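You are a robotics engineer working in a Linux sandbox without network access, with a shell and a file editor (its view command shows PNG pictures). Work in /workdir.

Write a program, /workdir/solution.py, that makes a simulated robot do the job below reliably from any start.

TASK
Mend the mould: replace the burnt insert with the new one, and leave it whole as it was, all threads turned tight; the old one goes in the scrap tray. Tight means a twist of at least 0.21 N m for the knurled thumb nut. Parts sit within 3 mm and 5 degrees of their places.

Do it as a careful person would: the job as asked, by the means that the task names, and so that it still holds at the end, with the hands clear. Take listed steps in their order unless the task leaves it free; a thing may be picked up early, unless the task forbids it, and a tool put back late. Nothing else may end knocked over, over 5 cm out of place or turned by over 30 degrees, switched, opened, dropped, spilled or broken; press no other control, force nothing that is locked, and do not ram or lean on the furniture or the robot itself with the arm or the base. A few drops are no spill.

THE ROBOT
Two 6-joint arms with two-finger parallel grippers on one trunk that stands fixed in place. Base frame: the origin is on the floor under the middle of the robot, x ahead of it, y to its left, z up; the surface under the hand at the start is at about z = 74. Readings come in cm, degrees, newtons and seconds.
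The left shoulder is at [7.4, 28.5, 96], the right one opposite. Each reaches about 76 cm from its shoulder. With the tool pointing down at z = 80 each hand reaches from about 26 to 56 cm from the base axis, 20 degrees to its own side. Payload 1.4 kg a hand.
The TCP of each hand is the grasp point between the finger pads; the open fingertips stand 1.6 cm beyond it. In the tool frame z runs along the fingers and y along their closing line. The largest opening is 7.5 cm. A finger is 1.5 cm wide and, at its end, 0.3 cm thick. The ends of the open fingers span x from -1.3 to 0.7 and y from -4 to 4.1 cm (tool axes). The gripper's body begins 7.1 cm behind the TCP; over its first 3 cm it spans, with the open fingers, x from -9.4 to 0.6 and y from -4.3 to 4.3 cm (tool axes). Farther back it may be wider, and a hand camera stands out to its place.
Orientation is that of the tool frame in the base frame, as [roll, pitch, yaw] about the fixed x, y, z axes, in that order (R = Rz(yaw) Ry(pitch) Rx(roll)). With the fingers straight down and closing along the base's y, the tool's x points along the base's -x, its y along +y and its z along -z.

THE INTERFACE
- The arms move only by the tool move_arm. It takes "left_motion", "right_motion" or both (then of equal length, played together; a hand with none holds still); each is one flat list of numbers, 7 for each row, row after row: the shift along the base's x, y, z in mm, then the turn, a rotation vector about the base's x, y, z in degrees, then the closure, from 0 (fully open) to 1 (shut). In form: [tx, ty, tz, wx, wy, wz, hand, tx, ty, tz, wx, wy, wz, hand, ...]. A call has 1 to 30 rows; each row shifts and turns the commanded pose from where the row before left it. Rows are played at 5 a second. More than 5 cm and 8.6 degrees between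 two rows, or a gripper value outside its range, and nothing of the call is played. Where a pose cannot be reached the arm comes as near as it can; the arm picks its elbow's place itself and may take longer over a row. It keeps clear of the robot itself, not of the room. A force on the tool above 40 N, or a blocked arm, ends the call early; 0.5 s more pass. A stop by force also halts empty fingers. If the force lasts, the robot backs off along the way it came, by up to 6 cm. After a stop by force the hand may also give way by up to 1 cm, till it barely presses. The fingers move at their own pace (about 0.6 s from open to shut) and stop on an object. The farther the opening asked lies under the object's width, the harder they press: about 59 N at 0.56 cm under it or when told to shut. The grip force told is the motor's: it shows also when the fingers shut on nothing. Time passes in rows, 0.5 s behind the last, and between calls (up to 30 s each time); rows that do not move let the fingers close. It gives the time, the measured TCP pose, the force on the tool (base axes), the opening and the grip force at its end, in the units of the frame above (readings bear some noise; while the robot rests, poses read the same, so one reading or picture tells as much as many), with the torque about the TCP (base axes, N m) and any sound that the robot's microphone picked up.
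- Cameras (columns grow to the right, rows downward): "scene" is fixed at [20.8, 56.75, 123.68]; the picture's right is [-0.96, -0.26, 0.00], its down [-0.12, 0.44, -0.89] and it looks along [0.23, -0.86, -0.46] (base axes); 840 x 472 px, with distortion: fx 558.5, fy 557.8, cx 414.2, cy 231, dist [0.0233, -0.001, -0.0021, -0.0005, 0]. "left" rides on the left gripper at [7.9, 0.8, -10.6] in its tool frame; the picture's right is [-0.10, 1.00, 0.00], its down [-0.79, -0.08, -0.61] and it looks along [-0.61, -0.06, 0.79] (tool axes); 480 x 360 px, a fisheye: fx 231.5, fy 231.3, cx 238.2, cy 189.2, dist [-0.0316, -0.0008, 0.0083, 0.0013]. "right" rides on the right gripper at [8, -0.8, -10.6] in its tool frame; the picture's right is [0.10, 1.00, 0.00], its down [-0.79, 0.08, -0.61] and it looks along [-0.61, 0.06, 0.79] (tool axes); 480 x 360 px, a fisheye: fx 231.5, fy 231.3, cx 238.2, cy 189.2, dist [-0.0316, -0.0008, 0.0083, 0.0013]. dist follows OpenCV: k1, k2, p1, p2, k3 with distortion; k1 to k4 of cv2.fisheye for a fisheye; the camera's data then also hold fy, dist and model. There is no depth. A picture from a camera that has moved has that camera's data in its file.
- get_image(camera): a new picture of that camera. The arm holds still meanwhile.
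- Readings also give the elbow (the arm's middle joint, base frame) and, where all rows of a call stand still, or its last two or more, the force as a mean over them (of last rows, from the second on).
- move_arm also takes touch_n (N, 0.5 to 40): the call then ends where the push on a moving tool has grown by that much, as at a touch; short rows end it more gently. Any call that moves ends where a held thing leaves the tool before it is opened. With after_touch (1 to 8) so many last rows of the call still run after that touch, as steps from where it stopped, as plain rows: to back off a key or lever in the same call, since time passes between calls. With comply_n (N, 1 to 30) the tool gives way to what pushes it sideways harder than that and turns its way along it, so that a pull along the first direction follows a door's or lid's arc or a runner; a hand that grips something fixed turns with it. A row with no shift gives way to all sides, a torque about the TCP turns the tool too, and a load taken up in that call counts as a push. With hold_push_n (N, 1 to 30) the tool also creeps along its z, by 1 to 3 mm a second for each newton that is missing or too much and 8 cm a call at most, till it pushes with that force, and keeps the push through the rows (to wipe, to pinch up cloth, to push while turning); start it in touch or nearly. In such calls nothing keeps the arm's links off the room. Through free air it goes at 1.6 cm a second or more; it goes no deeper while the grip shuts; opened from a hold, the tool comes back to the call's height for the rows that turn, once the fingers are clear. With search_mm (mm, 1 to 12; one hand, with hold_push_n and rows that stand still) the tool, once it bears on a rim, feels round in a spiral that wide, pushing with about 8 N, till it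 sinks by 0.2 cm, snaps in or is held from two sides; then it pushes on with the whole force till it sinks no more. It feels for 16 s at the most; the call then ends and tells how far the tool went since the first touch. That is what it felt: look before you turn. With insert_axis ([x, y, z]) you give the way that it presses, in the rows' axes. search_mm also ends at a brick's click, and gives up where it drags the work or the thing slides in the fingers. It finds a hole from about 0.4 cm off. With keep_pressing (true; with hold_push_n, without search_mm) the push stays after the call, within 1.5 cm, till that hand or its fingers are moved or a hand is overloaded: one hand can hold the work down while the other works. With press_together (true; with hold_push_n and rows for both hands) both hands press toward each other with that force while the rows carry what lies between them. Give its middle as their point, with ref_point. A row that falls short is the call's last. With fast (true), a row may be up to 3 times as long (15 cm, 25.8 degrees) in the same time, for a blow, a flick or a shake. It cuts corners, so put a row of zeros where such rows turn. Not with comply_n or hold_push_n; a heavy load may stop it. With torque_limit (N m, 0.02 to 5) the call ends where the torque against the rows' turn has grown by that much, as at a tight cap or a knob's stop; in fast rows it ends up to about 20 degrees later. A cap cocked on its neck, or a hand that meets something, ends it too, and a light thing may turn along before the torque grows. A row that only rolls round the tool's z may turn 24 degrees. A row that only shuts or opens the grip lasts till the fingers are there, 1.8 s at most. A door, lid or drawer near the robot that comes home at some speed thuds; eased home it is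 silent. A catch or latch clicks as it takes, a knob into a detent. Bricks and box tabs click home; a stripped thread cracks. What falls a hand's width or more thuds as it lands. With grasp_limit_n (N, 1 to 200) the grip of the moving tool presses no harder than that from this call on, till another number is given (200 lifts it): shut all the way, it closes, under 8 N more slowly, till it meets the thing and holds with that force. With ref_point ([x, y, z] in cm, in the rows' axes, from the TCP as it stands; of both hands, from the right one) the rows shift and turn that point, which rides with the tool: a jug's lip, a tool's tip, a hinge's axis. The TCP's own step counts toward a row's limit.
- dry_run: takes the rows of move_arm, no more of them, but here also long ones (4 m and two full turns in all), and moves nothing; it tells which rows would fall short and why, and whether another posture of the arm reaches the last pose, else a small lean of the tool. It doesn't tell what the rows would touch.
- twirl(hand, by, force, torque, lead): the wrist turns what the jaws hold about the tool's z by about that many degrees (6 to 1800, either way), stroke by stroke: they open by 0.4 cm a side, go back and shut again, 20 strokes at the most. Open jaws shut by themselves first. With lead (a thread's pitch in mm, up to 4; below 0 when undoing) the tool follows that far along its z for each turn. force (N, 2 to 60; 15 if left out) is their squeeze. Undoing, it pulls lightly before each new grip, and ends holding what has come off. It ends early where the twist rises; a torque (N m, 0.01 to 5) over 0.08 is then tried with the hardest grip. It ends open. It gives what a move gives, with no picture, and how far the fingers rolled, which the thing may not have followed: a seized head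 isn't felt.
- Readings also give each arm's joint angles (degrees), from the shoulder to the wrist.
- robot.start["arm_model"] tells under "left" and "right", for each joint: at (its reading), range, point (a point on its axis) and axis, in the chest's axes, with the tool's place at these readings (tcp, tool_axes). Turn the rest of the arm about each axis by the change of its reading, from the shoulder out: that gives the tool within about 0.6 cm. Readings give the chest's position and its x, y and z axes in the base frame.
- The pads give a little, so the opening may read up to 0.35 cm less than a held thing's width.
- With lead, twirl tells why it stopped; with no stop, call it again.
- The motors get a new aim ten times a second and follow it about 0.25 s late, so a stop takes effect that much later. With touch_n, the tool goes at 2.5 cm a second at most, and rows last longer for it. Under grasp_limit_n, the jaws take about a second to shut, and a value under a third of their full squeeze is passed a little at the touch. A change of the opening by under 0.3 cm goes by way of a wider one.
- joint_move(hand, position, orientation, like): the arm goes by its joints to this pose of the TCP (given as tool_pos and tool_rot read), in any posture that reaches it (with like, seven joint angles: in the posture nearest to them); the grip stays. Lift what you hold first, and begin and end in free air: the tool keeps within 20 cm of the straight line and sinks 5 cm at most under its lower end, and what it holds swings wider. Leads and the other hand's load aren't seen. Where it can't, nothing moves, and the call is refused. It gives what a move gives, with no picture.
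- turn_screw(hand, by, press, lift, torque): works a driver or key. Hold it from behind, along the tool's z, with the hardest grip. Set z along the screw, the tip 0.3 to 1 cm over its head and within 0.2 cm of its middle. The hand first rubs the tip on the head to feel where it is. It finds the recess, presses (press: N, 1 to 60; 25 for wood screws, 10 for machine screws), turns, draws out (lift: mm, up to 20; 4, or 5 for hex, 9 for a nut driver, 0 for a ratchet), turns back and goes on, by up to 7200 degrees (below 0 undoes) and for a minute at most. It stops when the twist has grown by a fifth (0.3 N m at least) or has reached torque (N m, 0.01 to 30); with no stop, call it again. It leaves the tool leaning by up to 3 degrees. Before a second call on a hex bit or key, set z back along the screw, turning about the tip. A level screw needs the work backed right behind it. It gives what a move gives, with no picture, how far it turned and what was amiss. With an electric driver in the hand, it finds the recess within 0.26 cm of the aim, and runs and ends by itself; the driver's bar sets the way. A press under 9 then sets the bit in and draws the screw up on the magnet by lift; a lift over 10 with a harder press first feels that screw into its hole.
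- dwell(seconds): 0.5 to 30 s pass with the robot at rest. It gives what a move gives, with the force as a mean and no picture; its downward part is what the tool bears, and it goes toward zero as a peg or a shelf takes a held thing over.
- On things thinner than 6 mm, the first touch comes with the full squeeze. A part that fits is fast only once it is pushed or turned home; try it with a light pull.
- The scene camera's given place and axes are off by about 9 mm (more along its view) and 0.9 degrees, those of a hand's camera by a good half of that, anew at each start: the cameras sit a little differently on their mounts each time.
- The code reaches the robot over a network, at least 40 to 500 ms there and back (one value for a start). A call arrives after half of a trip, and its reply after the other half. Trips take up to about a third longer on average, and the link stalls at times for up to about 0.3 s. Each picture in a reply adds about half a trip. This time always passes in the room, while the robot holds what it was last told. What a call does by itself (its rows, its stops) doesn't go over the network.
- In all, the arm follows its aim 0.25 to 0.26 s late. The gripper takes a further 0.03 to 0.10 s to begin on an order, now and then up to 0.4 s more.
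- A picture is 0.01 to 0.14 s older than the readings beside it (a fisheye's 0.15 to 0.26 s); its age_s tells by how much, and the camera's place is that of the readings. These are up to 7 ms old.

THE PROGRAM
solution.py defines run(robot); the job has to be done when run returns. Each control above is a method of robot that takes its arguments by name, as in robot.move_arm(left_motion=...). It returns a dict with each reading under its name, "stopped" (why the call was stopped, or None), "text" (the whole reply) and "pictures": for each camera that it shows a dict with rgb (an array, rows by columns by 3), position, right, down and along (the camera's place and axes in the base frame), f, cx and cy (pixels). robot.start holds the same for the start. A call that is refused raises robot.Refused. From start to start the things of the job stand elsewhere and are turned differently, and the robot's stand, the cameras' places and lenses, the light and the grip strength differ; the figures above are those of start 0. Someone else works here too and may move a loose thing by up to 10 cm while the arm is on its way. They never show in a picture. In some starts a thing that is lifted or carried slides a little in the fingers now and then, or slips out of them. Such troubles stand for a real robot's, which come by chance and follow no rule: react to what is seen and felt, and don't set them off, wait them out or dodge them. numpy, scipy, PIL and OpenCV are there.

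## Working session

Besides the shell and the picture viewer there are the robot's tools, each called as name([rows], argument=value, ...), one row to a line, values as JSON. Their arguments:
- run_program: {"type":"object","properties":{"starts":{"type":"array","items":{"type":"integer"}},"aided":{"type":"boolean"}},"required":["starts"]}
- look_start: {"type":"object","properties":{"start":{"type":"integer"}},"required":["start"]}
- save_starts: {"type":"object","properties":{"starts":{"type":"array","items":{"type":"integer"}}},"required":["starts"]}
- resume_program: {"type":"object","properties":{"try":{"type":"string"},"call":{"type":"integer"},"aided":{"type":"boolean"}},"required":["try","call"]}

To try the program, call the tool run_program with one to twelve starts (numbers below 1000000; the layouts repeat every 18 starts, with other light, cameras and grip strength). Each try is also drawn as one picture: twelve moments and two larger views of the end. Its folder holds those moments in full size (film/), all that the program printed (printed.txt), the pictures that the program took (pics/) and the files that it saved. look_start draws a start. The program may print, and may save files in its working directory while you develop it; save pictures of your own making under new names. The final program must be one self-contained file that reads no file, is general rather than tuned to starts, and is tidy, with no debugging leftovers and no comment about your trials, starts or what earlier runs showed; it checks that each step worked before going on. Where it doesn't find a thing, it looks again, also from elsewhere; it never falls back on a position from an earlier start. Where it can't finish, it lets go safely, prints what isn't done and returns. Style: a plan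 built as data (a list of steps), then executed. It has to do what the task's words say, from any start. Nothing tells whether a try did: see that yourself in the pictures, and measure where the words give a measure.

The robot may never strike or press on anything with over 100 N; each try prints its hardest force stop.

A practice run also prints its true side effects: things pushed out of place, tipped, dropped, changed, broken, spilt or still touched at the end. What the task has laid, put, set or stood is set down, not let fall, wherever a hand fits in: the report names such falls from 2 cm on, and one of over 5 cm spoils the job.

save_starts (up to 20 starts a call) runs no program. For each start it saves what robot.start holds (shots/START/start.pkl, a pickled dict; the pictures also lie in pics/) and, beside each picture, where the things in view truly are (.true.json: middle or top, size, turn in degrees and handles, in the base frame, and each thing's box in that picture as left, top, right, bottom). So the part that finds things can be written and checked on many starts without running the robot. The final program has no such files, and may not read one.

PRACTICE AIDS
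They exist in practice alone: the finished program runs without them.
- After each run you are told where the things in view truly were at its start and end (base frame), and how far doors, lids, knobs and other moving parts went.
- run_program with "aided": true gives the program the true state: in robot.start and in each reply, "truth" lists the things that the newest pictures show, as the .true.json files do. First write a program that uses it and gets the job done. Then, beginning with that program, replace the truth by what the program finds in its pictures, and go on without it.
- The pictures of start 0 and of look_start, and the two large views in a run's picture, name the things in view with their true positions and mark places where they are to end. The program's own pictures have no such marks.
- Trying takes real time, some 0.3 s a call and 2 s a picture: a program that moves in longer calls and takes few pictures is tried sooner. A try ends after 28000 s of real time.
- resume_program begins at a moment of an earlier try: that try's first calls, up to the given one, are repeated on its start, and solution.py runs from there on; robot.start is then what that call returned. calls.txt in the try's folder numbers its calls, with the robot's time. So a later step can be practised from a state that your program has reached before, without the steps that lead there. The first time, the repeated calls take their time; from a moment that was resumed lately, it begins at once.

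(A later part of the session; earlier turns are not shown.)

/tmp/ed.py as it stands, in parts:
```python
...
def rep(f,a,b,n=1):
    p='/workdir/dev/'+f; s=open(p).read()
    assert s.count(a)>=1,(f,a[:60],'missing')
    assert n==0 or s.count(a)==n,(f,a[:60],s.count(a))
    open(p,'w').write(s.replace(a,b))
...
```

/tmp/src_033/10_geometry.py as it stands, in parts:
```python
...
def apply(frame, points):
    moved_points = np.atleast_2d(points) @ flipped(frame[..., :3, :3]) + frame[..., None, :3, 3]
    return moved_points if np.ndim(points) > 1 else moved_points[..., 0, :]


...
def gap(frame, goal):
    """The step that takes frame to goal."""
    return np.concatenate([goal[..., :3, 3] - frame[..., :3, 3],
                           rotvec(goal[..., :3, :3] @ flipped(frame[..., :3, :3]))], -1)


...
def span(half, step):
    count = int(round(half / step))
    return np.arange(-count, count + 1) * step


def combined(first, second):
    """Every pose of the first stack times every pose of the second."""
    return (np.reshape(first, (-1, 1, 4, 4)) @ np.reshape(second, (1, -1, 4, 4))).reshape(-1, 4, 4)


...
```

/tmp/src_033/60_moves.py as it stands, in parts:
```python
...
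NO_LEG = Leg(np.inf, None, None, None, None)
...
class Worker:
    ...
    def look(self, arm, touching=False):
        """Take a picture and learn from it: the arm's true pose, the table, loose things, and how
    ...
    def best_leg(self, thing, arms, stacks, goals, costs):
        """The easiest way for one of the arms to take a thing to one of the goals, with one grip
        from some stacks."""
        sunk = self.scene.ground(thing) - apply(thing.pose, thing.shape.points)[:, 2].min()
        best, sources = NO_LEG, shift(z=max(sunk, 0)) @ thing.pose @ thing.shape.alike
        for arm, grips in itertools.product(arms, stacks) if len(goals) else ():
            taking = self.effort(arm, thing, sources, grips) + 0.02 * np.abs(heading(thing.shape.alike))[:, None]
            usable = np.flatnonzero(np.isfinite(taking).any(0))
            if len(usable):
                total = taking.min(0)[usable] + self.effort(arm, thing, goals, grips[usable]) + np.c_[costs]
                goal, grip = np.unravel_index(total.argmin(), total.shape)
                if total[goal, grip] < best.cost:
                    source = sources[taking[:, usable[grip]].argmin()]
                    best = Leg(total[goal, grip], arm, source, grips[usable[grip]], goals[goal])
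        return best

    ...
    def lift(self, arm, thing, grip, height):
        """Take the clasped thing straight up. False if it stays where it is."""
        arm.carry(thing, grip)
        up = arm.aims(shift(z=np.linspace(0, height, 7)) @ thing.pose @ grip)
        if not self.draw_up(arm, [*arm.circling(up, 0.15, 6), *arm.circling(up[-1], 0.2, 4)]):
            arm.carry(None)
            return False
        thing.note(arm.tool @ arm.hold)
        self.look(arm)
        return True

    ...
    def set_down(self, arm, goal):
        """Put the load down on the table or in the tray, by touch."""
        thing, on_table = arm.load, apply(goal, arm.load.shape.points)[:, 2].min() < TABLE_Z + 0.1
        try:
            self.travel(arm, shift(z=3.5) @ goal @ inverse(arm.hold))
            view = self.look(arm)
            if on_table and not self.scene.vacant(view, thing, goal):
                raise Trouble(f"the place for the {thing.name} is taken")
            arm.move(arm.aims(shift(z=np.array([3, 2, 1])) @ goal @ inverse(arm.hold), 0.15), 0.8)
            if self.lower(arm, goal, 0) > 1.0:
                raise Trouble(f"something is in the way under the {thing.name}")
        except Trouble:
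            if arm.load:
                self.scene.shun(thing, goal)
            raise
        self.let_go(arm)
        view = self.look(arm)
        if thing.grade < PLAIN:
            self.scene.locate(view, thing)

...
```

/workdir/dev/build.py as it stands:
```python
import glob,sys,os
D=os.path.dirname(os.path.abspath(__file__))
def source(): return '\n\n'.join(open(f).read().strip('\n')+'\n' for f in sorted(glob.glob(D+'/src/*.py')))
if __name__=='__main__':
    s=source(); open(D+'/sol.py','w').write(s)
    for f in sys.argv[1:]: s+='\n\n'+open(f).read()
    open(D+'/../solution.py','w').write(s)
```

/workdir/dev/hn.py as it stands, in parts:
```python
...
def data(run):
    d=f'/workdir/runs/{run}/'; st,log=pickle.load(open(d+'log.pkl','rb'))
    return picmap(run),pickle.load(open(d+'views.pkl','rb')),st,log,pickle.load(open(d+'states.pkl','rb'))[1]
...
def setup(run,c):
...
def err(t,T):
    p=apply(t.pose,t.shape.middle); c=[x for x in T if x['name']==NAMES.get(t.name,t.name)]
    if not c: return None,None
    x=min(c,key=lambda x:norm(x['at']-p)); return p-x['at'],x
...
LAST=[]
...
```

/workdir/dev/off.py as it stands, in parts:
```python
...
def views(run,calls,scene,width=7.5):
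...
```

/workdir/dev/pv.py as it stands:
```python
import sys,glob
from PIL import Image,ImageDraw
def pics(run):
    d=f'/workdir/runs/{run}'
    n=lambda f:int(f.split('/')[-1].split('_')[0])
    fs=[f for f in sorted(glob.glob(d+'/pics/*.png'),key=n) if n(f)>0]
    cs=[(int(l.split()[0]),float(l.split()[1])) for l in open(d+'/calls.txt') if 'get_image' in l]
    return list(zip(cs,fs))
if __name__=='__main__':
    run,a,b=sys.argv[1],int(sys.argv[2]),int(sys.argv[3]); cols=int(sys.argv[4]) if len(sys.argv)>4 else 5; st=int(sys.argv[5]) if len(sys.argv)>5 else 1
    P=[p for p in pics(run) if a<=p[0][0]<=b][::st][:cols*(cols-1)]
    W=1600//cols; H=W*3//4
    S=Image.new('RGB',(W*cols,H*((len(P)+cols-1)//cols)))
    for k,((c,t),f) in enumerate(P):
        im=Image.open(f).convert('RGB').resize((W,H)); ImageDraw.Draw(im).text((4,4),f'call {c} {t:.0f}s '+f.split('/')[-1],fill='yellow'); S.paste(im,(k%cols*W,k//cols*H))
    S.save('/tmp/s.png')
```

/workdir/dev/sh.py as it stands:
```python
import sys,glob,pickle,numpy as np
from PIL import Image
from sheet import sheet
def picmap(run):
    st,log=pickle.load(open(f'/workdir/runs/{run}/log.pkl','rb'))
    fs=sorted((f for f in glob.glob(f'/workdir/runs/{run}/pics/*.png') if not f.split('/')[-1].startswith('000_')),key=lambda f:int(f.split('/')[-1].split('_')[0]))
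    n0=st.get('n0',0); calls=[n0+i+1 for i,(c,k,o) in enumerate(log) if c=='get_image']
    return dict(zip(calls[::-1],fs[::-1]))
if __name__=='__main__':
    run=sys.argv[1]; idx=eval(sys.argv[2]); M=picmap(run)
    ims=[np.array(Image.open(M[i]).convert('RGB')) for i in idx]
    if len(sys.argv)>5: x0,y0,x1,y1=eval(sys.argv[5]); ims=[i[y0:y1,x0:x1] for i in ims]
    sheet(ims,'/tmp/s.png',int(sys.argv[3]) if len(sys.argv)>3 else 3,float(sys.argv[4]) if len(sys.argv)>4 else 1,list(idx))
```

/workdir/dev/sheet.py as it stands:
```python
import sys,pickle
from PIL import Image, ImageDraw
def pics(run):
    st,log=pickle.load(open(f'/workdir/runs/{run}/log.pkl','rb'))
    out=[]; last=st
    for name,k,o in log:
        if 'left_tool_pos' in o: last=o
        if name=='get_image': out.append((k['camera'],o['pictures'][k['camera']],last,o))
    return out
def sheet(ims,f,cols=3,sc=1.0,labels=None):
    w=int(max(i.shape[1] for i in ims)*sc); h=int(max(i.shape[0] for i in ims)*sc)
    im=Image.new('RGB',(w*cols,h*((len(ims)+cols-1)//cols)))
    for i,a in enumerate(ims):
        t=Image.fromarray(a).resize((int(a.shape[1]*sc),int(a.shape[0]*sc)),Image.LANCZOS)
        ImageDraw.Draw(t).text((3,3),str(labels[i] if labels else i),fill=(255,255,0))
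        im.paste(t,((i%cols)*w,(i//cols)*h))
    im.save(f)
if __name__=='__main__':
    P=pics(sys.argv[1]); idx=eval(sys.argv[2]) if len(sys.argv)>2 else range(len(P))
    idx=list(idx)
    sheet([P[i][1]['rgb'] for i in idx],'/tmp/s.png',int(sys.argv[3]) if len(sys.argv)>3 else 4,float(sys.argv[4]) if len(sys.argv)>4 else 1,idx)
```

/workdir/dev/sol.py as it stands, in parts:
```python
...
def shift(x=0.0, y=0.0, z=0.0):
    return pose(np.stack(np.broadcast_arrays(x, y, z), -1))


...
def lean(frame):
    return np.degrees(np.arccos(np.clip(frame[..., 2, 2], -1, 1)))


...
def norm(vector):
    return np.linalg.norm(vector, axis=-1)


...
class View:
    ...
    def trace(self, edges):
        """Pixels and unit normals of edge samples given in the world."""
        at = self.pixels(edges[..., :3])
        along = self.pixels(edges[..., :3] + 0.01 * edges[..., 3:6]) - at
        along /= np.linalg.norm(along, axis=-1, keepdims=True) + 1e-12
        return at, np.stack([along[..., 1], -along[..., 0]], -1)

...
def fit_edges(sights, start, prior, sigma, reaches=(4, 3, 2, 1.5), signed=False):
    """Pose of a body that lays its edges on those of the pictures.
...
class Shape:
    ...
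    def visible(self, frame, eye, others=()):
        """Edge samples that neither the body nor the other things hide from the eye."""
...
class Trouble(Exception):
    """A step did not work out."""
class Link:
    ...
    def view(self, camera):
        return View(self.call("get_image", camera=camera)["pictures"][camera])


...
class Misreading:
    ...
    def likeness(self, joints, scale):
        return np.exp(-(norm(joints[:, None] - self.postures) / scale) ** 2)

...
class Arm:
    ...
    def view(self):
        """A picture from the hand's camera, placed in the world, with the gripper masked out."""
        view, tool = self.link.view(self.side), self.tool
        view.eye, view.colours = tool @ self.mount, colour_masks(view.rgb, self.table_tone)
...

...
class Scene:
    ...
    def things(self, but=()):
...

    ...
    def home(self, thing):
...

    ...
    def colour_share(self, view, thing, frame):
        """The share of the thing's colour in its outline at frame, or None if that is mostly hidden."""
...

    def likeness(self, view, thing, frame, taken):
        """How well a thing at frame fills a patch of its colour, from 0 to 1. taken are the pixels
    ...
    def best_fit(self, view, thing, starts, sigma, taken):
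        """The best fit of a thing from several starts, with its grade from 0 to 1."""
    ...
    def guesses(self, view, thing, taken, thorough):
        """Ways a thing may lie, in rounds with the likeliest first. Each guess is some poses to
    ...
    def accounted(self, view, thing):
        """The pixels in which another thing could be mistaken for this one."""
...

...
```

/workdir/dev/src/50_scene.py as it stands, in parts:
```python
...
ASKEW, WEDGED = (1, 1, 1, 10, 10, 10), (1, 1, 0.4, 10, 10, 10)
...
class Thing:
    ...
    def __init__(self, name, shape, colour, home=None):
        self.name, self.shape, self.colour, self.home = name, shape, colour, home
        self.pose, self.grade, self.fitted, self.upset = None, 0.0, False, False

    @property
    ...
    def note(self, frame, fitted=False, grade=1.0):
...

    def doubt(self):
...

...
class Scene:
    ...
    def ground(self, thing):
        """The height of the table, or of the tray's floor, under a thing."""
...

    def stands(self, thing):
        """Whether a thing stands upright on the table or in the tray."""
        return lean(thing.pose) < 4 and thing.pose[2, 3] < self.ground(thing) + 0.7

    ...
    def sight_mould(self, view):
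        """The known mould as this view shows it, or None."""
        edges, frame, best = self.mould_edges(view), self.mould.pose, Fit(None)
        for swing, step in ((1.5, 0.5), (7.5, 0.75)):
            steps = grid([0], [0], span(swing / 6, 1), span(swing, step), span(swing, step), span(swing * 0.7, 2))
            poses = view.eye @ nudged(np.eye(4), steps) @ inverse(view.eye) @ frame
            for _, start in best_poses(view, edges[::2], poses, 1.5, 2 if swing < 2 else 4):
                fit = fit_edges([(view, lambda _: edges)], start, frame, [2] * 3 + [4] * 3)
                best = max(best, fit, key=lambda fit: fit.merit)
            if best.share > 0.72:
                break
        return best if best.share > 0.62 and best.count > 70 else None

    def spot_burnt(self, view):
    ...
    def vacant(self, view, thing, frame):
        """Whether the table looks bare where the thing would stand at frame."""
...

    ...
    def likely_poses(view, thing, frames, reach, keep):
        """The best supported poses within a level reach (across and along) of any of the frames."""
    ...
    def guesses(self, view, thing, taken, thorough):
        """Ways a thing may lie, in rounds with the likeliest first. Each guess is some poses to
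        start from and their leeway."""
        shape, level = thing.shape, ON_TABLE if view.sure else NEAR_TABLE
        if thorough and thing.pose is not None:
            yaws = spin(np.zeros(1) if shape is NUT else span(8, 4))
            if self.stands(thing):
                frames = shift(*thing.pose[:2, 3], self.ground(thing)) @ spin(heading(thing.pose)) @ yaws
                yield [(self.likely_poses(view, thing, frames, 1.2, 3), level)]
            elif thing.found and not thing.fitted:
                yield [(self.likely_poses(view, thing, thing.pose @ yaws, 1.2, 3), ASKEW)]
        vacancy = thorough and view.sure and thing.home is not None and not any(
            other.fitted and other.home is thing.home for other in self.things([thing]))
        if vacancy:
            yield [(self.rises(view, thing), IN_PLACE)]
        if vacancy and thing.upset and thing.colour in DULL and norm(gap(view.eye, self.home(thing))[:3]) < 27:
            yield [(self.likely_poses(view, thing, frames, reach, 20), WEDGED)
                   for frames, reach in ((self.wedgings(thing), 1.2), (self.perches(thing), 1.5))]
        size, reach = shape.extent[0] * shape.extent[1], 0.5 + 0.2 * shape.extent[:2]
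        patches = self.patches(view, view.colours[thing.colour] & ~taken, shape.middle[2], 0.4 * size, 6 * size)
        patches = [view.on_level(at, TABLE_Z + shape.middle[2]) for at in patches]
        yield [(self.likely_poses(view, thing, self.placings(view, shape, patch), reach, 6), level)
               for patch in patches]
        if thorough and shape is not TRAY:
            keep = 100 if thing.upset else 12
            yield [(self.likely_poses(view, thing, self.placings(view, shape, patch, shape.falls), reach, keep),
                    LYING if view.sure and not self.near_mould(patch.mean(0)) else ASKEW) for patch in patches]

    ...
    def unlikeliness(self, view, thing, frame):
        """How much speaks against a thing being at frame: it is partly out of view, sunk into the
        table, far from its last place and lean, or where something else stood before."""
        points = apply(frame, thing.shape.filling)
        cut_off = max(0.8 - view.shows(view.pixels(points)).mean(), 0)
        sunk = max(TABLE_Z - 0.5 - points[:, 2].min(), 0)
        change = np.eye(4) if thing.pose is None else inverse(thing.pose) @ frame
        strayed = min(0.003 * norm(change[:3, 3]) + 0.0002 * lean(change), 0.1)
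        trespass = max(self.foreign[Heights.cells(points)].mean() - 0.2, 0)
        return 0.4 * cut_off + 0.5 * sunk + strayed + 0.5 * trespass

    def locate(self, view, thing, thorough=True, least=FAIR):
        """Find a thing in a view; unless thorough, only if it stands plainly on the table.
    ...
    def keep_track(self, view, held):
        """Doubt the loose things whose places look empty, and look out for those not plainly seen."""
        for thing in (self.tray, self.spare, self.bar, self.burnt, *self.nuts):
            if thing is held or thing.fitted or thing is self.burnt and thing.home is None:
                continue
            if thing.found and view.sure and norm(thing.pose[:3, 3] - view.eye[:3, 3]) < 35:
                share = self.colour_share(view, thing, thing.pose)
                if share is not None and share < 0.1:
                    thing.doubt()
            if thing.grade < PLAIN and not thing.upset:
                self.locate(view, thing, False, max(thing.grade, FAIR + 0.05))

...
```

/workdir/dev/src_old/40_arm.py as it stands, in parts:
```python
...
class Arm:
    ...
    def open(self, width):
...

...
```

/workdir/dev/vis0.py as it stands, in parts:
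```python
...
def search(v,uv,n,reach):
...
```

```bash
cd /workdir/dev; cat x_dev.py | cut -c1-260
```

```text
# ---- development only: tracing, logging, resuming
import pickle,time,json,os,traceback,copy
np.set_printoptions(precision=2,suppress=True,linewidth=220)
DEV=dict(log=[],truth={},m=None,f=None,depth=0,n=0)
def tr(*a):
    m=DEV['m']
    if DEV['f']: print(f"{m.link.reply['time_s']:6.1f} c{DEV['n']}",'  '*DEV['depth']+' '.join(str(x) for x in a),file=DEV['f'],flush=True)
def dev_truth(thing):
    names={'right nut':'knurled thumb nut','left nut':'knurled thumb nut','new insert':'insert'}
    c=[t for t in DEV['truth'] if t['name']==names.get(thing.name,thing.name)]
    if not c or thing.pose is None: return ''
    sc=DEV['m'].scene; back=DEV.get('M',np.eye(4))@inverse(sc.mould.pose) if 'M' in DEV else np.eye(4)
    p=apply(back@thing.pose,thing.shape.middle); t=min(c,key=lambda t:norm(p-t['centre']))
    return f"[{thing.name} true {t['centre']} yaw {t['yaw']} tilt {t['tilt']} est-true {p-t['centre']} lean {lean(thing.pose):.1f}]"
_call=Link.call
def _logged(self,control,**k):
    o=_call(self,control,**k); DEV['log'].append((control,k,{a:b for a,b in o.items() if a!='pictures'})); DEV['n']+=1
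    if o.get('truth'): DEV['truth']=o['truth']
    ex=[l for l in o['text'].split('\n') if l and not l.startswith(('stops so far','left_','right_','chest','time_s','left joints','right joints','picture'))] if control!='get_image' else []
    if ex: tr('  !!',ex)
    return o
Link.call=_logged
def traced(cls,name,after=None,before=None):
    f=getattr(cls,name)
    def g(self,*a,**k):
        if before: tr(name,before(self,*a,**k)); DEV['depth']+=1
        try: r=f(self,*a,**k)
        finally:
            if before: DEV['depth']-=1
        if after:
            s=after(self,r,*a,**k)
            if s: tr(name,'->',s)
        return r
    setattr(cls,name,g)
def fs(f): return 'None' if f is None else f"{f.share:.2f}/{f.count}"
def pz(T): return f"{T[:3,3]} yaw {heading(T):.0f} tilt {-np.degrees(np.arcsin(T[2,0])):.0f}"
for n in('sight_mould','find_mould'):
    def keep(s,r,*a): DEV['fit']=r
    traced(Scene,n,keep)
KIND={ON_TABLE:'T',NEAR_TABLE:'N',IN_PLACE:'P',ASKEW:'A',LYING:'L',WEDGED:'W'}
def _bf(s,r,view,thing,starts,sigma,*a): DEV['bf']=DEV.get('bf','')+(f" {KIND[sigma]}{r[0]:.2f}" if r[0] else '')
traced(Scene,'best_fit',_bf)
_look=Worker.look
def look(self,arm,**k):
    T,h=arm.tool,arm.hold; DEV['bf']=''; t=time.process_time(); v=_look(self,arm,**k)
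    DEV.setdefault('views',{})[DEV['n']]=(v.eye,[(x.name,x.pose) for x in self.scene.things()])
    tr('look',arm.side[0],pz(arm.tool),fs(DEV.get('fit')),gap(T,arm.tool),*(['hold',v.hold_seen,'SLID'*bool(arm.slid),gap(h,arm.hold),dev_truth(arm.load)] if arm.load else []),f"{time.process_time()-t:.1f}s"); DEV['bf']=''
    return v
Worker.look=look
def _loc(s,r,view,thing,thorough=True,*a,**k):
    b,DEV['bf']=DEV['bf'],''
    return f"{thing.name} {'' if thorough else 'passing'} {r} {thing.grade:.2f} {'fitted'*bool(thing.fitted)} <{b}> {dev_truth(thing)}" if r or thorough else ''
traced(Scene,'locate',_loc)
def _mr(s,r,view,thing):
    b,DEV['bf']=DEV['bf'],''
    return f"{r if r is None else round(r,2)} {b} {dev_truth(thing)}"
traced(Scene,'measure_rise',_mr)
traced(Arm,'settle',lambda s,r,goal,*a:f"miss {gap(s.tool,goal)} lead {s.lead}")
traced(Arm,'calibrate',lambda s,r:f"{r} {s.mount[:3,3]}")
def lg(l): return f"{l.arm.side} cost {l.cost:.1f} from {pz(l.source@l.grip)} to {pz(l.goal@l.grip)} lean {lean(l.source):.0f}>{lean(l.goal):.0f}"
traced(Worker,'route',lambda s,r,thing,*a:f"{thing.name} direct {r[1]} {lg(r[0])}")
traced(Worker,'righting',lambda s,r,thing,*a:f"{thing.name} {lg(r)}")
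traced(Mender,'tighten',lambda s,r,nut,*a:f"{r} {dev_truth(nut)}",lambda s,*a:'')
traced(Worker,'wiggle',lambda s,r,arm,goal,*a:f"{a} {gap(goal,arm.tool@arm.hold)}")
traced(Worker,'snug',lambda s,r,arm,goal:f"{r} {gap(goal,arm.tool@arm.hold)}")
traced(Worker,'lower',lambda s,r,arm,goal,*a:f"{np.array(a)} {r:.2f} off {gap(goal,arm.tool@arm.hold)} F {arm.read('contact_force')}")
traced(Worker,'lift',lambda s,r,arm,thing,*a:f"{r} {dev_truth(thing)}")
Worker.clasp=(lambda f:lambda s,*a:f(*a))(Worker.clasp)
traced(Worker,'clasp',lambda s,r,arm,thing,*a:f"w {arm.width} {arm.read('grip_force')}N {dev_truth(thing)}")
traced(Worker,'approach',lambda s,r,arm,thing,grip:f"miss {gap(arm.tool,thing.pose@grip)}",lambda s,arm,thing,grip:thing.name)
traced(Worker,'set_down',None,lambda s,arm,goal:f"{arm.load.name} {pz(goal)}")
traced(Worker,'seat',None,lambda s,arm,*a:arm.load.name)
traced(Worker,'recover',None,lambda s:'')
traced(Mender,'swing_for',lambda s,r,nut:f"{r.arm.side} tilt {180-lean(r.grip):.0f} {r.low:.0f}..{r.high:.0f}")
def _play(s,r,aims,*a,**k):
    if (k.get('fast') or len(aims)==4) and s.read('grip_force')>5: return f"lag {gap(s.reading,s.aim)} yaw {heading(s.tool):.0f} z {s.reading[2,3]:.2f} F {s.read('contact_force')} T {s.twist:.2f} w {s.width}"
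traced(Arm,'play',_play)
_init=Trouble.__init__
def _tinit(s,*a): _init(s,*a); tr('TROUBLE',*a)
Trouble.__init__=_tinit
def carry_out(mender,step,attempts=ATTEMPTS):
    for attempt in range(attempts):
        try:
            if attempt: mender.recover()
            step.action(mender,*step.arguments); return True
        except Trouble as t: print(f"Trying to {step.aim}: {t}.")
        except (ValueError,IndexError) as t: print('EXCEPTION',t); tr(traceback.format_exc())
    return False
def dev_state(m):
    sc=m.scene; one=lambda t:(t.pose,t.fitted,t.home,t.grade)
    return dict(things={k:([one(t) for t in v] if isinstance(v,list) else one(v)) for k,v in vars(sc).items() if k not in('bare','foreign')},bare=sc.bare.copy(),foreign=sc.foreign,
        arms=[(a.mount,a.aim,a.lead,a.opening,list(a.misreading.seen)) for a in m.arms],M=DEV.get('M'))
def dev_restore(m,s):
    sc=m.scene; sc.bare=s['bare']; sc.foreign=s.get('foreign',sc.foreign); del sc.inserts[len(s['things']['inserts']):]
    if s.get('M') is not None: DEV['M']=s['M']
    for k,v in s['things'].items():
        for t,x in zip(getattr(sc,k),v) if isinstance(v,list) else [(getattr(sc,k),v)]:
            t.pose,t.fitted,t.home,t.grade=x
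            if np.ndim(t.grade): t.grade=float(t.pose is not None)
    if sc.spare.home is not None: sc.spare.home=sc.burnt.home
    for a,(a.mount,a.aim,a.lead,a.opening,seen) in ((a,x) for a,x in zip(m.arms,s['arms'])):
        if seen: a.misreading.seen=seen[:-1]; a.misreading.learn(*seen[-1])
class Proxy:
    def __init__(s,r,start): s.r=r; s.start=start; s.Refused=r.Refused
    def __getattr__(s,n): return getattr(s.r,n)
def run(robot):
    first,last,start=0,len(PLAN),robot.start; states={}
    cfg=json.load(open('/workdir/dev/cfg.json')); last=cfg.get('last',last)
    if robot.start['time_s']>0:
        start,old=pickle.load(open(f"/workdir/runs/{cfg['from']}/states.pkl",'rb'))
        first=min(old,key=lambda k:abs(old[k][1]-robot.start['time_s'])); m=Mender(Proxy(robot,start)); m.link.reply=robot.start; dev_restore(m,old[first][2]); DEV['n']=old[first][0]
    else:
        m=Mender(robot)
        b=[t for t in start.get('truth',[]) if t['name']=='clamp bar']
        if b: DEV['M']=shift(*b[0]['centre'][:2],74)
    DEV['m']=m; DEV['f']=open('trace.txt','w')
    try:
        for i in range(first,last):
            states[i]=(DEV['n'],m.link.reply['time_s'],dev_state(m)); tr('STEP',i,PLAN[i].aim)
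            if not carry_out(m,PLAN[i]): print('FAILED at',PLAN[i].aim); carry_out(m,PLAN[-1]); break
        else: states[last]=(DEV['n'],m.link.reply['time_s'],dev_state(m)); print('done')
    except Exception: tr(traceback.format_exc()); print(traceback.format_exc()[-400:])
    finally:
        pickle.dump((start,states),open('states.pkl','wb')); pickle.dump((start,DEV['log']),open('log.pkl','wb')); pickle.dump(DEV.get('views'),open('views.pkl','wb'))
```

```bash
cd /workdir/dev; sed -n 193,243p src/20_vision.py; cp -r src /tmp/src_035; sed -n '/^INSERT\|^BURNT\|^def insert/,+14p' src/30_shapes.py | head -60
```

```text
def fit_edges(sights, start, prior, sigma, reaches=(4, 3, 2, 1.5), signed=False):
    """Pose of a body that lays its edges on those of the pictures.

    sights lists (view, function of the body's pose that gives the visible edge samples in
    body axes); prior and sigma say where the pose is expected and how surely.
    """
    frame, stiff = start, np.diag(1 / np.array(sigma, float) ** 2)
    for reach in reaches:
        matches, visible = [], 0
        for view, edges_of in sights:
            edges = edges_of(frame)
            at, normal = view.trace(moved(frame, edges))
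            seen = view.shows(at)
            if seen.any():
                offset, strength = view.nearest_edges(at[seen], normal[seen], reach, signed)
                found = strength > 6
                goal = at[seen] + offset[:, None] * normal[seen]
                matches.append((view, edges[seen][found, :3], goal[found], normal[seen][found]))
                visible += seen.sum()
        if sum(len(match[1]) for match in matches) < 8:
            return Fit(start)

        def misses(guess):
            return np.concatenate([((view.pixels(apply(guess, points)) - goal) * normal).sum(1)
                                   for view, points, goal, normal in matches])

        for _ in range(3):
            miss = misses(frame)
            slopes = np.array([(misses(guess) - miss) / 1e-3 for guess in nudged(frame, np.eye(6) * 1e-3)]).T
            weight = 1 / (1 + (miss / (0.3 * reach)) ** 2) / 0.6 ** 2
            information = slopes.T @ (slopes * weight[:, None]) + stiff
            pull = stiff @ gap(frame, prior) - slopes.T @ (miss * weight)
            frame = nudged(frame, np.linalg.solve(information, pull))
    count = int((np.abs(misses(frame)) < 0.8).sum())
    return Fit(frame, count / visible, count, np.linalg.inv(information))


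def best_poses(view, edges, poses, blur, keep, signed=False):
    """The few poses under which the edge samples get most support, unlike one another,
    each with that support."""
    if not len(edges):
        return []
    placed = moved(poses, edges)
    support, chosen = view.support(placed, blur, signed), []
    for index in np.argsort(-support)[:60 * keep]:
        at = view.pixels(placed[index, :, :3])
        if all(norm(at - other).mean() > 2.5 * blur for other, _ in chosen):
            chosen.append((at, index))
        if len(chosen) == keep:
            break
    return [(support[index], poses[index]) for _, index in chosen]
def insert_shape(marks):
    edges = [rectangle(-2.3, 1.3, -1.61, 1.61, 4.0, 6, 6), line((2.3, -1.6, 2.27), (2.3, 1.6, 2.27), 5),
             rectangle(-2.3, 2.3, -1.6, 1.6, 0.0, 4, 3)]
    for y in (-1.6, 1.6):
        edges += [line((1.3, y, 2.27), (2.3, y, 2.27), 2, 0.3), line((-2.3, y, 0), (-2.3, y, 4), 4, 0.15),
                  line((1.3, y, 2.27), (1.3, y, 4), 2, 0.3), line((2.3, y, 0), (2.3, y, 2.27), 2, 0.3)]
    if marks:
        edges += [circle((-1.19, 0, 4.0), 0.57, 10), rectangle(-0.21, 0.9, -1.19, 1.19, 4.0, 1, 4)]
    boxes = [(-2.3, 1.3, -1.6, 1.6, 0, 4.0), (1.2, 2.3, -1.6, 1.6, 0, 2.27)]
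    ways = np.array([(1, 0), (-1, 0), (0, 1), (0, -1)])
    return Part((edges, boxes), 3.9, (4.6, 3.2, 4.0), [0],
                grips_round((-0.45, 0, 2.0), (0, 180), np.arange(-16, 45, 6), 1.2),
                [grips_round((-0.45, 0, 2.0), (0, 180), ALL_ROUND, 0.8),
                 grips_round((0, 0, 1.5), (90, -90), ALL_ROUND)],
                tipped(*90 * ways, (180, 0)),
INSERT, BURNT = insert_shape(True), insert_shape(False)
TUMBLES = combined(tipped(*grid(range(0, 90, 15), [0]), *grid([0], range(15, 90, 15))),
                   pose(axes=Rotation.create_group("O").as_matrix()))
LOOKALIKES = {NUT: spin(np.arange(360)), BAR: spin([0, 180]), INSERT: INSERT.alike,
              BURNT: shift(z=2) @ combined(turn(1, [0, 90, 180, 270]), spin([0, 180])) @ shift(z=-2)}
BAR_ENDS = grid([0], (-14, 14), [0.8])
HOSE_NIPPLES = np.array([grid((7.4, 9.8), (y - 1.2, y + 1.2), (0, 2)) for y in (-6, 6)])
POCKETS = [shift(side * POCKET_X, row * POCKET_Y, SEAT_Z) @ spin(0 if side < 0 else 180)
           for side in (-1, 1) for row in (-1, 0, 1)]
STAND = Shape([np.zeros((0, 6))], [(-10, 17, -46, 46, 0, 14)])
HAND_CORNERS = np.vstack([grid([0], (-4, 4), [1.6]), grid((-9.4, 0.7), (-4.4, 4.4), (-6, -14)),
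                          grid([10.7], (-2.2, 2.2), [-9.8])])

# Outlines of the right hand's shut fingers in tool axes: the side that the finger opens to,
# the corners, and the samples between them. The left hand is the mirror image.
```

```bash
cd /workdir/dev; cat > o7.py <<'E'
from hn import *
def joint(sc,views,t,frame,sig):
    others=sc.things([t])
    for _ in range(2):
        sights=[(v,lambda _,e=t.shape.visible(frame,v.eye[:3,3],others):e) for v in views]
        fit=fit_edges(sights,frame,frame,sig); frame=fit.pose
    lk=[sc.likeness(v,t,frame,sc.accounted(v,t)) for v in views if sc.colour_share(v,t,frame) is not None]
    return np.sqrt(fit.share*fit.count/(fit.count+3)*np.mean(lk or [0])),frame
G=[('397','spare',(271,273,276)),('397','spare',(262,264,267)),('399','spare',(349,351,353,356)),('399','spare',(363,365,368)),('399','spare',(372,374,376,378,381)),('399','spare',(413,415,418,420)),('398','burnt',(192,194,196,200)),('398','burnt',(215,218,221))]
for r,n,cs in G[int(sys.argv[1])::2]:
    run='035_start'+r; views=[]; cand=[]; print('==',run,cs)
    for c in cs:
        sc,v,arm,T=setup(run,c); t=getattr(sc,n); t.upset=True; t.grade=0
        if t.pose is None: t.pose=sc.home(t)@shift(z=3)
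        if not v.sure: print(c,'unsure'); continue
        views.append(v); tk=sc.accounted(v,t)
        for gs in sc.guesses(v,t,tk,True):
            for st,lee in gs:
                g,f=sc.best_fit(v,t,st,lee,tk)
                if g>.6: cand.append((g,f,lee,c))
        out=[]
        for g,f,lee,c0 in cand:
            j,fj=joint(sc,views,t,f,lee); t.pose=fj; e,x=err(t,T); out.append((j,g,c0,lean(fj),e,x['tilt']))
        out.sort(key=lambda o:-o[0])
        print(c,'true tilt',out[0][5] if out else None,' | '.join(f"J{j:.2f} s{g:.2f}@{c0} lean{l:.0f} e{norm(e):.1f}" for j,g,c0,l,e,_ in out[:4]),flush=True)
E
(timeout 550 python3 o7.py 0 > /tmp/a0 2>&1 &  timeout 550 python3 o7.py 1 > /tmp/a1 2>&1; wait); cat /tmp/a0 /tmp/a1 | cut -c1-200
```

```text
== 035_start397 (271, 273, 276)
271 true tilt 47 J0.90 s0.89@271 lean47 e0.5 | J0.83 s0.81@271 lean93 e4.7
273 true tilt 47 J0.86 s0.89@271 lean47 e0.1 | J0.75 s0.81@271 lean93 e4.5 | J0.72 s0.96@273 lean89 e1.3 | J0.67 s0.86@273 lean89 e1.7
276 true tilt 47 J0.76 s0.89@271 lean47 e0.1 | J0.59 s0.81@271 lean93 e4.6 | J0.53 s0.96@273 lean89 e1.6 | J0.50 s0.86@273 lean90 e1.9
== 035_start399 (349, 351, 353, 356)
349 true tilt 68 J0.82 s0.87@349 lean127 e0.7 | J0.82 s0.81@349 lean90 e4.4
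351 true tilt 68 J0.76 s0.87@349 lean127 e0.6 | J0.71 s0.81@349 lean90 e4.4 | J0.69 s0.83@351 lean98 e0.5 | J0.64 s0.77@351 lean135 e1.4
353 true tilt 68 J0.75 s0.89@353 lean90 e3.8 | J0.72 s0.83@351 lean99 e0.5 | J0.69 s0.87@349 lean126 e0.7 | J0.65 s0.90@353 lean64 e1.2
356 true tilt 68 J0.66 s0.83@351 lean99 e0.5 | J0.65 s0.89@353 lean90 e3.8 | J0.57 s0.87@349 lean127 e0.6 | J0.54 s0.90@353 lean64 e1.1
== 035_start399 (372, 374, 376, 378, 381)
372 true tilt 57 J0.88 s0.87@372 lean126 e1.0 | J0.84 s0.83@372 lean86 e0.7
374 true tilt 57 J0.79 s0.87@372 lean125 e0.8 | J0.73 s0.83@372 lean87 e0.7 | J0.70 s0.79@374 lean5 e2.8 | J0.62 s0.73@374 lean151 e1.0
376 true tilt 57 J0.67 s0.83@372 lean87 e0.7 | J0.67 s0.87@372 lean128 e1.1 | J0.66 s0.73@374 lean151 e1.0 | J0.65 s0.83@376 lean105 e1.2
378 true tilt 57 J0.68 s0.83@372 lean87 e0.7 | J0.66 s0.87@372 lean126 e0.9 | J0.64 s0.83@376 lean105 e1.2 | J0.61 s0.80@376 lean90 e5.0
381 true tilt 57 J0.58 s0.83@372 lean87 e0.7 | J0.54 s0.79@374 lean4 e2.7 | J0.54 s0.83@376 lean105 e1.0 | J0.53 s0.73@374 lean155 e1.0
== 035_start398 (192, 194, 196, 200)
192 true tilt 84 J0.77 s0.72@192 lean7 e0.2 | J0.66 s0.66@192 lean7 e9.7 | J0.66 s0.66@192 lean0 e0.6 | J0.65 s0.62@192 lean139 e9.6
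194 true tilt 84 J0.77 s0.72@192 lean7 e0.4 | J0.69 s0.89@194 lean9 e1.0 | J0.64 s0.74@194 lean0 e0.9 | J0.64 s0.80@194 lean123 e9.7
196 true tilt 84 J0.78 s0.72@192 lean6 e0.3 | J0.72 s0.77@196 lean96 e0.7 | J0.68 s0.66@192 lean0 e0.6 | J0.65 s0.74@194 lean0 e0.9
200 true tilt 84 J0.80 s0.80@200 lean88 e0.0 | J0.70 s0.72@192 lean7 e0.3 | J0.69 s0.77@196 lean96 e0.8 | J0.64 s0.74@194 lean0 e0.8
== 035_start397 (262, 264, 267)
262 true tilt 47 J0.84 s0.84@262 lean107 e1.4 | J0.80 s0.78@262 lean95 e4.6
264 true tilt 47 J0.80 s0.84@262 lean110 e0.9 | J0.77 s0.78@262 lean95 e4.1 | J0.76 s0.87@264 lean89 e1.3 | J0.74 s0.92@264 lean89 e1.0
267 true tilt 47 J0.67 s0.92@264 lean89 e1.3 | J0.66 s0.78@262 lean94 e4.5 | J0.65 s0.84@262 lean110 e1.7 | J0.65 s0.83@267 lean149 e1.2
== 035_start399 (363, 365, 368)
363 true tilt 57 J0.90 s0.90@363 lean88 e0.8 | J0.82 s0.83@363 lean88 e0.8
365 true tilt 57 J0.73 s0.90@363 lean88 e0.8 | J0.73 s0.88@365 lean92 e2.9 | J0.72 s0.83@363 lean88 e0.7 | J0.69 s0.76@365 lean110 e0.6
368 true tilt 57 J0.66 s0.90@363 lean88 e0.9 | J0.65 s0.83@363 lean88 e0.9 | J0.63 s0.88@365 lean92 e3.3 | J0.62 s0.85@368 lean63 e0.6
== 035_start399 (413, 415, 418, 420)
413 true tilt 62 J0.84 s0.85@413 lean94 e4.6 | J0.83 s0.87@413 lean86 e1.1
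415 true tilt 0 J0.73 s0.90@415 lean92 e4.0 | J0.70 s0.87@413 lean86 e1.0 | J0.68 s0.85@413 lean94 e4.5 | J0.67 s0.85@415 lean96 e1.0
418 true tilt 62 J0.75 s0.83@418 lean128 e0.7 | J0.71 s0.90@415 lean92 e4.0 | J0.69 s0.87@413 lean86 e1.1 | J0.66 s0.80@418 lean91 e1.3
420 true tilt 62 J0.75 s0.83@418 lean129 e0.8 | J0.73 s0.80@418 lean91 e1.3 | J0.72 s0.85@413 lean100 e4.4 | J0.71 s0.84@420 lean91 e1.3
== 035_start398 (215, 218, 221)
215 true tilt 84 J0.94 s0.94@215 lean84 e0.3 | J0.77 s0.76@215 lean3 e25.6 | J0.75 s0.76@215 lean0 e26.2
218 true tilt 84 J0.87 s0.77@218 lean84 e0.2 | J0.86 s0.94@215 lean84 e0.2 | J0.77 s0.76@215 lean3 e25.6 | J0.75 s0.76@215 lean0 e26.2
221 true tilt 84 J0.84 s0.77@218 lean84 e0.2 | J0.83 s0.94@215 lean85 e0.2 | J0.77 s0.76@215 lean3 e25.6 | J0.75 s0.76@215 lean0 e26.2
```

```bash
cd /workdir/dev; cat > /tmp/e.py <<'E'
from ed import *
rep('src/60_moves.py',"if on_table and not self.scene.vacant(view, thing, goal):","if on_table and view.hold_seen and not self.scene.vacant(view, thing, goal):")
rep('src/50_scene.py',"""            elif thing.found and not thing.fitted:
                yield [(self.likely_poses(view, thing, thing.pose @ yaws, 1.2, 3), ASKEW)]
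""","""            elif not thing.fitted and (thing.found or self.clearance(thing) < 1):
                frames = combined(shift(z=span(0 if view.sure else 1.2, 0.6)), thing.pose @ yaws)
                yield [(self.likely_poses(view, thing, frames, 1.2, 3), ASKEW)]
""")
rep('src/50_scene.py',"""    def stands(self, thing):""","""    def clearance(self, thing):
        return apply(thing.pose, thing.shape.points)[:, 2].min() - self.ground(thing)

    def stands(self, thing):""")
rep('src/60_moves.py',"""        sunk = self.scene.ground(thing) - apply(thing.pose, thing.shape.points)[:, 2].min()
        best, sources = NO_LEG, shift(z=max(sunk, 0)) @ thing.pose @ thing.shape.alike""","""        best, sources = NO_LEG, shift(z=max(-self.scene.clearance(thing), 0)) @ thing.pose @ thing.shape.alike""")
E
PYTHONPATH=.:$PYTHONPATH python3 /tmp/e.py; sed -n '/^def span/,/^def /p;/^def combined/,/^def /p' src/10_geometry.py; cat > o8.py <<'E'
from hn import *
import pickle
run='035_start389'
M,views,st,log,states=data(run)
cs=[c for c in sorted(views) if c>=290 and c in M]
for c in cs[int(sys.argv[1])::2][:14]:
    sc,v,arm,T=setup(run,c); t=sc.spare; t.upset=True
    if arm.width<7 and arm.force>5 or t.pose is None: continue
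    if sc.clearance(t)<0: t.pose=shift(z=-sc.clearance(t))@t.pose
    t.grade=.85; LAST.clear(); p0=t.pose
    ok=sc.locate(v,t); e,x=err(t,T)
    print(c,'sure',v.sure,ok,f"{t.grade:.2f}",LAST[:5],e,f"lean {lean(t.pose):.0f} true {x['tilt']}",gap(p0,t.pose),flush=True)
E
(timeout 550 python3 o8.py 0 > /tmp/a0 2>&1 &  timeout 550 python3 o8.py 1 > /tmp/a1 2>&1; wait); cat /tmp/a0 /tmp/a1 | sort -n | cut -c1-220; python3 pv.py 035_start389 290 300 3
```

```text
def span(half, step):
    count = int(round(half / step))
    return np.arange(-count, count + 1) * step


def combined(first, second):
def combined(first, second):
    """Every pose of the first stack times every pose of the second."""
    return (np.reshape(first, (-1, 1, 4, 4)) @ np.reshape(second, (1, -1, 4, 4))).reshape(-1, 4, 4)


def hand_down(yaw=0.0, tilt=0.0):
295 sure False True 0.92 [('A', 0.96), ('N', 0.67), ('A', 0.94)] [ 0.13  0.22 -0.54] lean 91 true 90 [-0.02 -0.02 -0.57  0.25  0.13 -0.36]
297 sure False True 0.90 [('A', 0.93), ('N', 0.68), ('A', 0.93)] [ 0.1   0.22 -0.5 ] lean 91 true 90 [-0.03 -0.   -0.53  1.29  0.6   0.33]
315 sure False True 0.90 [('A', 0.92), ('N', 0.0), ('A', 0.94)] [ 0.26 -0.16 -0.93] lean 177 true 180 [ 0.33  0.08 -0.99 -2.34  0.35 -0.1 ]
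318 sure False False 0.85 [('A', 0.72)] [ 0.28 -0.18  0.1 ] lean 177 true 180 [0. 0. 0. 0. 0. 0.]
325 sure True False 0.85 [('A', 0.73), ('P', 0.0)] [ 0.22 -0.15  0.06] lean 178 true 180 [0. 0. 0. 0. 0. 0.]
332 sure True True 0.74 [('A', 0.73), ('P', 0.0), ('T', 0.0), ('T', 0.24), ('L', 0.8)] [ 1.91 -1.3   0.44] lean 90 true 180 [ -0.26   0.51  -1.66 -57.2  -71.61   8.92]
338 sure False True 0.87 [('A', 0.92), ('N', 0.0), ('A', 0.91)] [ 0.83 -0.96 -0.84] lean 175 true 180 [ 0.21 -0.15 -0.92 -3.9   0.42  0.24]
341 sure False False 0.85 [('A', 0.81)] [ 0.83 -0.96  0.16] lean 175 true 180 [0. 0. 0. 0. 0. 0.]
347 sure False True 0.85 [('A', 0.87), ('N', 0.0), ('A', 0.91)] [ 0.89 -0.71 -0.96] lean 177 true 180 [ 0.32 -0.01 -1.06 -2.53 -1.07  0.33]
350 sure True True 0.90 [('A', 0.93), ('P', 0.0), ('T', 0.0), ('T', 0.24), ('T', 0.27)] [ 2.4  -1.84 -0.57] lean 169 true 180 [ 1.46 -0.86 -0.69 -7.86 -1.26  0.59]
353 sure True False 0.85 [('A', 0.0), ('P', 0.44), ('T', 0.0), ('T', 0.0), ('T', 0.0)] [ 2.4  -1.84  0.45] lean 169 true 180 [0. 0. 0. 0. 0. 0.]
359 sure False True 0.78 [('A', 0.88), ('N', 0.0), ('A', 0.82)] [ 0.91 -0.79 -0.74] lean 174 true 180 [ 0.28 -0.07 -0.88 -4.92 -1.32  0.9 ]
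361 sure False True 0.87 [('A', 0.91), ('N', 0.58), ('N', 0.0), ('N', 0.3), ('N', 0.26)] [ 1.   -2.05 -0.81] lean 175 true 180 [-0.05 -1.3  -1.03  1.33 -4.1  -2.08]
364 sure False True 0.86 [('A', 0.93), ('N', 0.0), ('A', 0.93)] [ 1.54 -0.53 -0.97] lean 178 true 180 [ 0.54  1.43 -1.19  2.7  -0.19  1.62]
366 sure False True 0.83 [('A', 0.9), ('N', 0.0), ('A', 0.72)] [ 1.49 -0.42 -0.96] lean 177 true 180 [-0.07  0.1  -1.07  0.35 -0.57  0.04]
```

View /tmp/s.png

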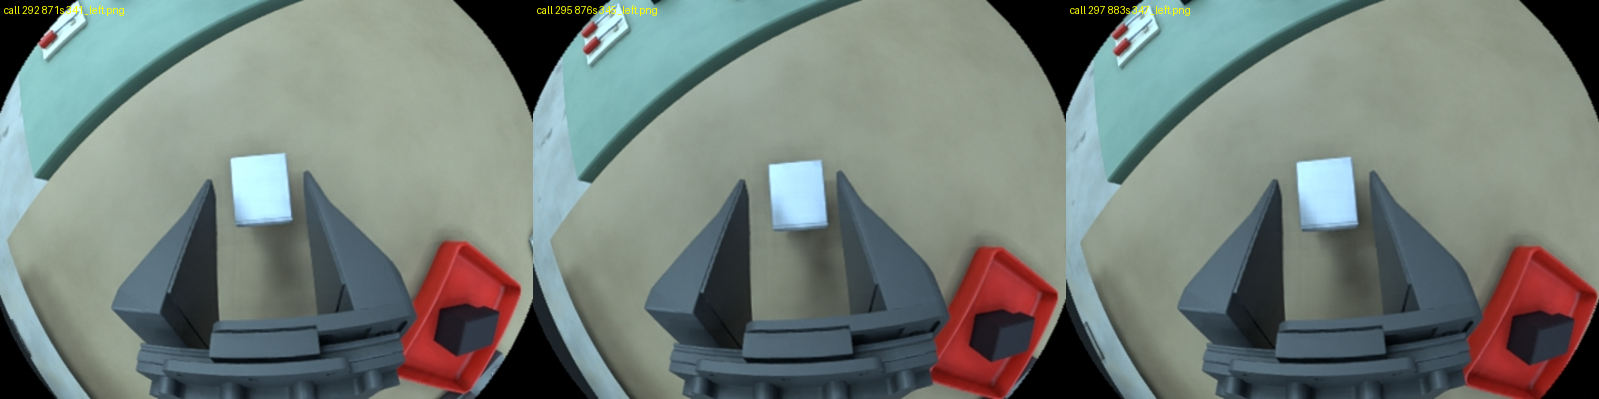

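```bash
cd /workdir/dev; cat > o9.py <<'E'
import glob,re,numpy as np
rows=[]
for f in sorted(glob.glob('/workdir/runs/0[23]*/trace.txt')):
    step=0
    for l in open(f,errors='replace'):
        m=re.search(r'STEP (\d+)',l)
        if m: step=int(m[1])
        m=re.search(r' c(\d+) +look (.) \[(.*?)\] yaw (\S+) tilt (\S+) (\d\.\d+)/(\d+) \[(.*?)\]',l)
        if m:
            g=np.array(m[8].split(),float); rows.append((f.split('/')[-2],int(m[1]),step,float(m[6]),int(m[7]),np.linalg.norm(g[:3]),np.linalg.norm(g[3:]),int(m[5])))
print(len(rows))
A=np.array([r[2:] for r in rows])
for lo,hi in((.62,.66),(.66,.7),(.7,.75),(.75,.8),(.8,1.01)):
    s=(A[:,1]>=lo)&(A[:,1]<hi)&(A[:,0]>0); print(lo,hi,s.sum(),'rot pct 50,90,99,max',np.percentile(A[s,4],[50,90,99,100]).round(1),'shift',np.percentile(A[s,3],[50,90,99,100]).round(2))
for r in rows:
    if r[2]>0 and (r[6]>3 or r[5]>1.2): print(r[:5],round(r[5],2),round(r[6],1),r[7])
print('survey, weak:'); print([(r[0][-3:],r[1],r[3],r[4],round(r[6],1)) for r in rows if r[2]==0 and r[3]<.72 and r[6]>2][:30])
E
python3 o9.py | head -60
```

```text
11061
0.62 0.66 56 rot pct 50,90,99,max [0.2 0.7 3.6 5.1] shift [0.12 0.26 1.97 3.06]
0.66 0.7 82 rot pct 50,90,99,max [0.2 0.6 2.8 7.9] shift [0.11 0.21 1.27 2.55]
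0.7 0.75 231 rot pct 50,90,99,max [0.2 0.6 3.5 7.6] shift [0.1  0.21 0.94 2.96]
0.75 0.8 602 rot pct 50,90,99,max [0.2 0.4 1.2 5. ] shift [0.1  0.21 0.4  3.69]
0.8 1.01 8925 rot pct 50,90,99,max [0.2 0.4 0.7 5.8] shift [0.1  0.21 0.4  2.18]
('022_start302', 198, 4, 0.95, 410) 1.76 2.6 21
('022_start302', 202, 4, 0.87, 318) 1.92 2.6 18
('022_start303', 222, 4, 0.64, 101) 3.06 5.1 6
('027_start338', 189, 4, 0.9, 380) 1.32 2.2 21
('027_start338', 193, 4, 0.87, 327) 1.44 2.0 19
('027_start338', 207, 4, 0.95, 221) 1.21 0.8 20
('027_start356', 176, 4, 0.96, 417) 2.05 3.2 21
('027_start356', 180, 4, 0.91, 325) 2.18 2.7 18
('030_start374', 331, 7, 0.9, 336) 1.43 1.8 10
('030_start375', 240, 2, 0.78, 115) 3.69 5.0 9
('030_start377', 724, 8, 0.93, 387) 1.43 2.5 16
('032_start387', 349, 7, 0.73, 191) 1.71 7.6 50
('032_start387', 355, 7, 0.74, 256) 2.96 5.1 40
('035_start389', 266, 5, 0.86, 79) 1.39 3.2 4
('035_start389', 304, 5, 0.74, 273) 1.06 4.4 50
('035_start389', 325, 5, 0.66, 244) 2.55 7.9 50
('035_start389', 449, 5, 0.84, 167) 0.93 5.8 44
('035_start392', 177, 4, 0.88, 381) 1.43 2.2 21
('035_start392', 179, 4, 0.82, 311) 1.57 2.1 19
survey, weak:
[]
```

```bash
cd /workdir/dev; cat >> o9.py <<'E'
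print('rejected',[(r[0][-3:],r[1],r[2],r[3],r[4],round(r[6],1)) for r in rows if r[3]<=min(.62+.03*r[6],.8) and r[6]>.9])
print(sum(r[3]<=min(.62+.03*r[6],.8) for r in rows))
print('survey big',sorted((r[3],round(r[6],1)) for r in rows if r[2]==0 and r[6]>2.5)[:12])
E
python3 o9.py | tail -3 | sed 's/np.float64//g'
cat > /tmp/e.py <<'E'
from ed import *
rep('src/50_scene.py',"""        \"\"\"The known mould as this view shows it, or None.\"\"\"""","""        \"\"\"The known mould as this view shows it, or None. The more it surprises, the plainer it must be.\"\"\"""")
rep('src/50_scene.py',"""        return best if best.share > 0.62 and best.count > 70 else None
""","""        plain = best.count > 70 and best.share > min(0.61 + 0.035 * norm(gap(frame, best.pose)[3:]), 0.8)
        return best if plain else None
""")
rep('src/50_scene.py',"""    upset tells that it may lie any way up.\"\"\"""","""    upset tells that it may lie any way up, and mirages are the poses in which it seemed to lie then.\"\"\"""")
rep('src/50_scene.py',"""        self.pose, self.grade, self.fitted, self.upset = None, 0.0, False, False
""","""        self.pose, self.grade, self.fitted, self.upset, self.mirages = None, 0.0, False, False, []
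""")
rep('src/50_scene.py',"""        table, far from its last place and lean, or where something else stood before.\"\"\"""","""        table, far from its last place and lean, where something else stood before, or in a mirage.\"\"\"""")
rep('src/50_scene.py',"""        return 0.4 * cut_off + 0.5 * sunk + strayed + 0.5 * trespass
""","""        refuted = any(norm(apply(mirage, thing.shape.filling) - points).max() < 1 for mirage in thing.mirages)
        return 0.4 * cut_off + 0.5 * sunk + strayed + 0.5 * trespass + 0.1 * refuted
""")
rep('src/60_moves.py',"""            thing.doubt()
            raise Trouble(f"the {thing.name} is not where it was")""","""            thing.doubt()
            thing.mirages += [planned] * bool(thing.upset)
            raise Trouble(f"the {thing.name} is not where it was")""")
rep('src/60_moves.py',"""        thing.note(arm.tool @ arm.hold)
        self.look(arm)""","""        thing.note(arm.tool @ arm.hold)
        thing.mirages.clear()
        self.look(arm)""")
E
PYTHONPATH=.:$PYTHONPATH python3 /tmp/e.py
```

```text
rejected [('303', 222, 4, 0.64, 101, (5.1)), ('304', 249, 4, 0.64, 91, (1.3)), ('337', 404, 8, 0.65, 208, (2.2)), ('358', 27, 0, 0.72, 445, (3.6)), ('375', 447, 7, 0.64, 127, (2.4)), ('387', 318, 7, 0.66, 128, (1.5)), ('387', 349, 7, 0.73, 191, (7.6)), ('387', 355, 7, 0.74, 256, (5.1)), ('389', 304, 5, 0.74, 273, (4.4)), ('389', 325, 5, 0.66, 244, (7.9)), ('389', 332, 5, 0.64, 235, (1.3))]
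19
survey big [(0.72, (3.6)), (0.82, (3.9)), (0.82, (4.2)), (0.85, (3.2)), (0.85, (5.8)), (0.86, (4.1)), (0.87, (3.8)), (0.87, (3.9)), (0.87, (4.0)), (0.87, (5.1)), (0.87, (6.0)), (0.88, (2.5))]
```

```bash
cd /workdir/dev; cat >> o9.py <<'E'
print('----')
rej=lambda r: r[4]*(2-1/r[3])<=min(45*r[6],220)
print(sum(map(rej,rows)),[(r[0][-3:],r[1],r[2],r[3],r[4],round(r[6],1)) for r in rows if rej(r)])
print('survey big',sorted((round(r[4]*(2-1/r[3])),round(r[6],1)) for r in rows if r[2]==0 and r[6]>2.5)[:12])
E
python3 o9.py | tail -2 | sed 's/np.float64//g'
```

```text
13 [('303', 222, 4, 0.64, 101, (5.1)), ('304', 249, 4, 0.64, 91, (1.3)), ('337', 404, 8, 0.65, 208, (2.2)), ('369', 486, 7, 0.75, 98, (2.6)), ('375', 240, 2, 0.78, 115, (5.0)), ('375', 447, 7, 0.64, 127, (2.4)), ('387', 318, 7, 0.66, 128, (1.5)), ('387', 349, 7, 0.73, 191, (7.6)), ('387', 355, 7, 0.74, 256, (5.1)), ('389', 266, 5, 0.86, 79, (3.2)), ('389', 304, 5, 0.74, 273, (4.4)), ('389', 325, 5, 0.66, 244, (7.9)), ('389', 449, 5, 0.84, 167, (5.8))]
survey big [(272, (3.6)), (373, (3.8)), (377, (3.9)), (378, (3.8)), (381, (4.0)), (382, (6.0)), (403, (3.9)), (411, (4.0)), (414, (4.2)), (429, (3.9)), (438, (3.9)), (439, (3.2))]
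```

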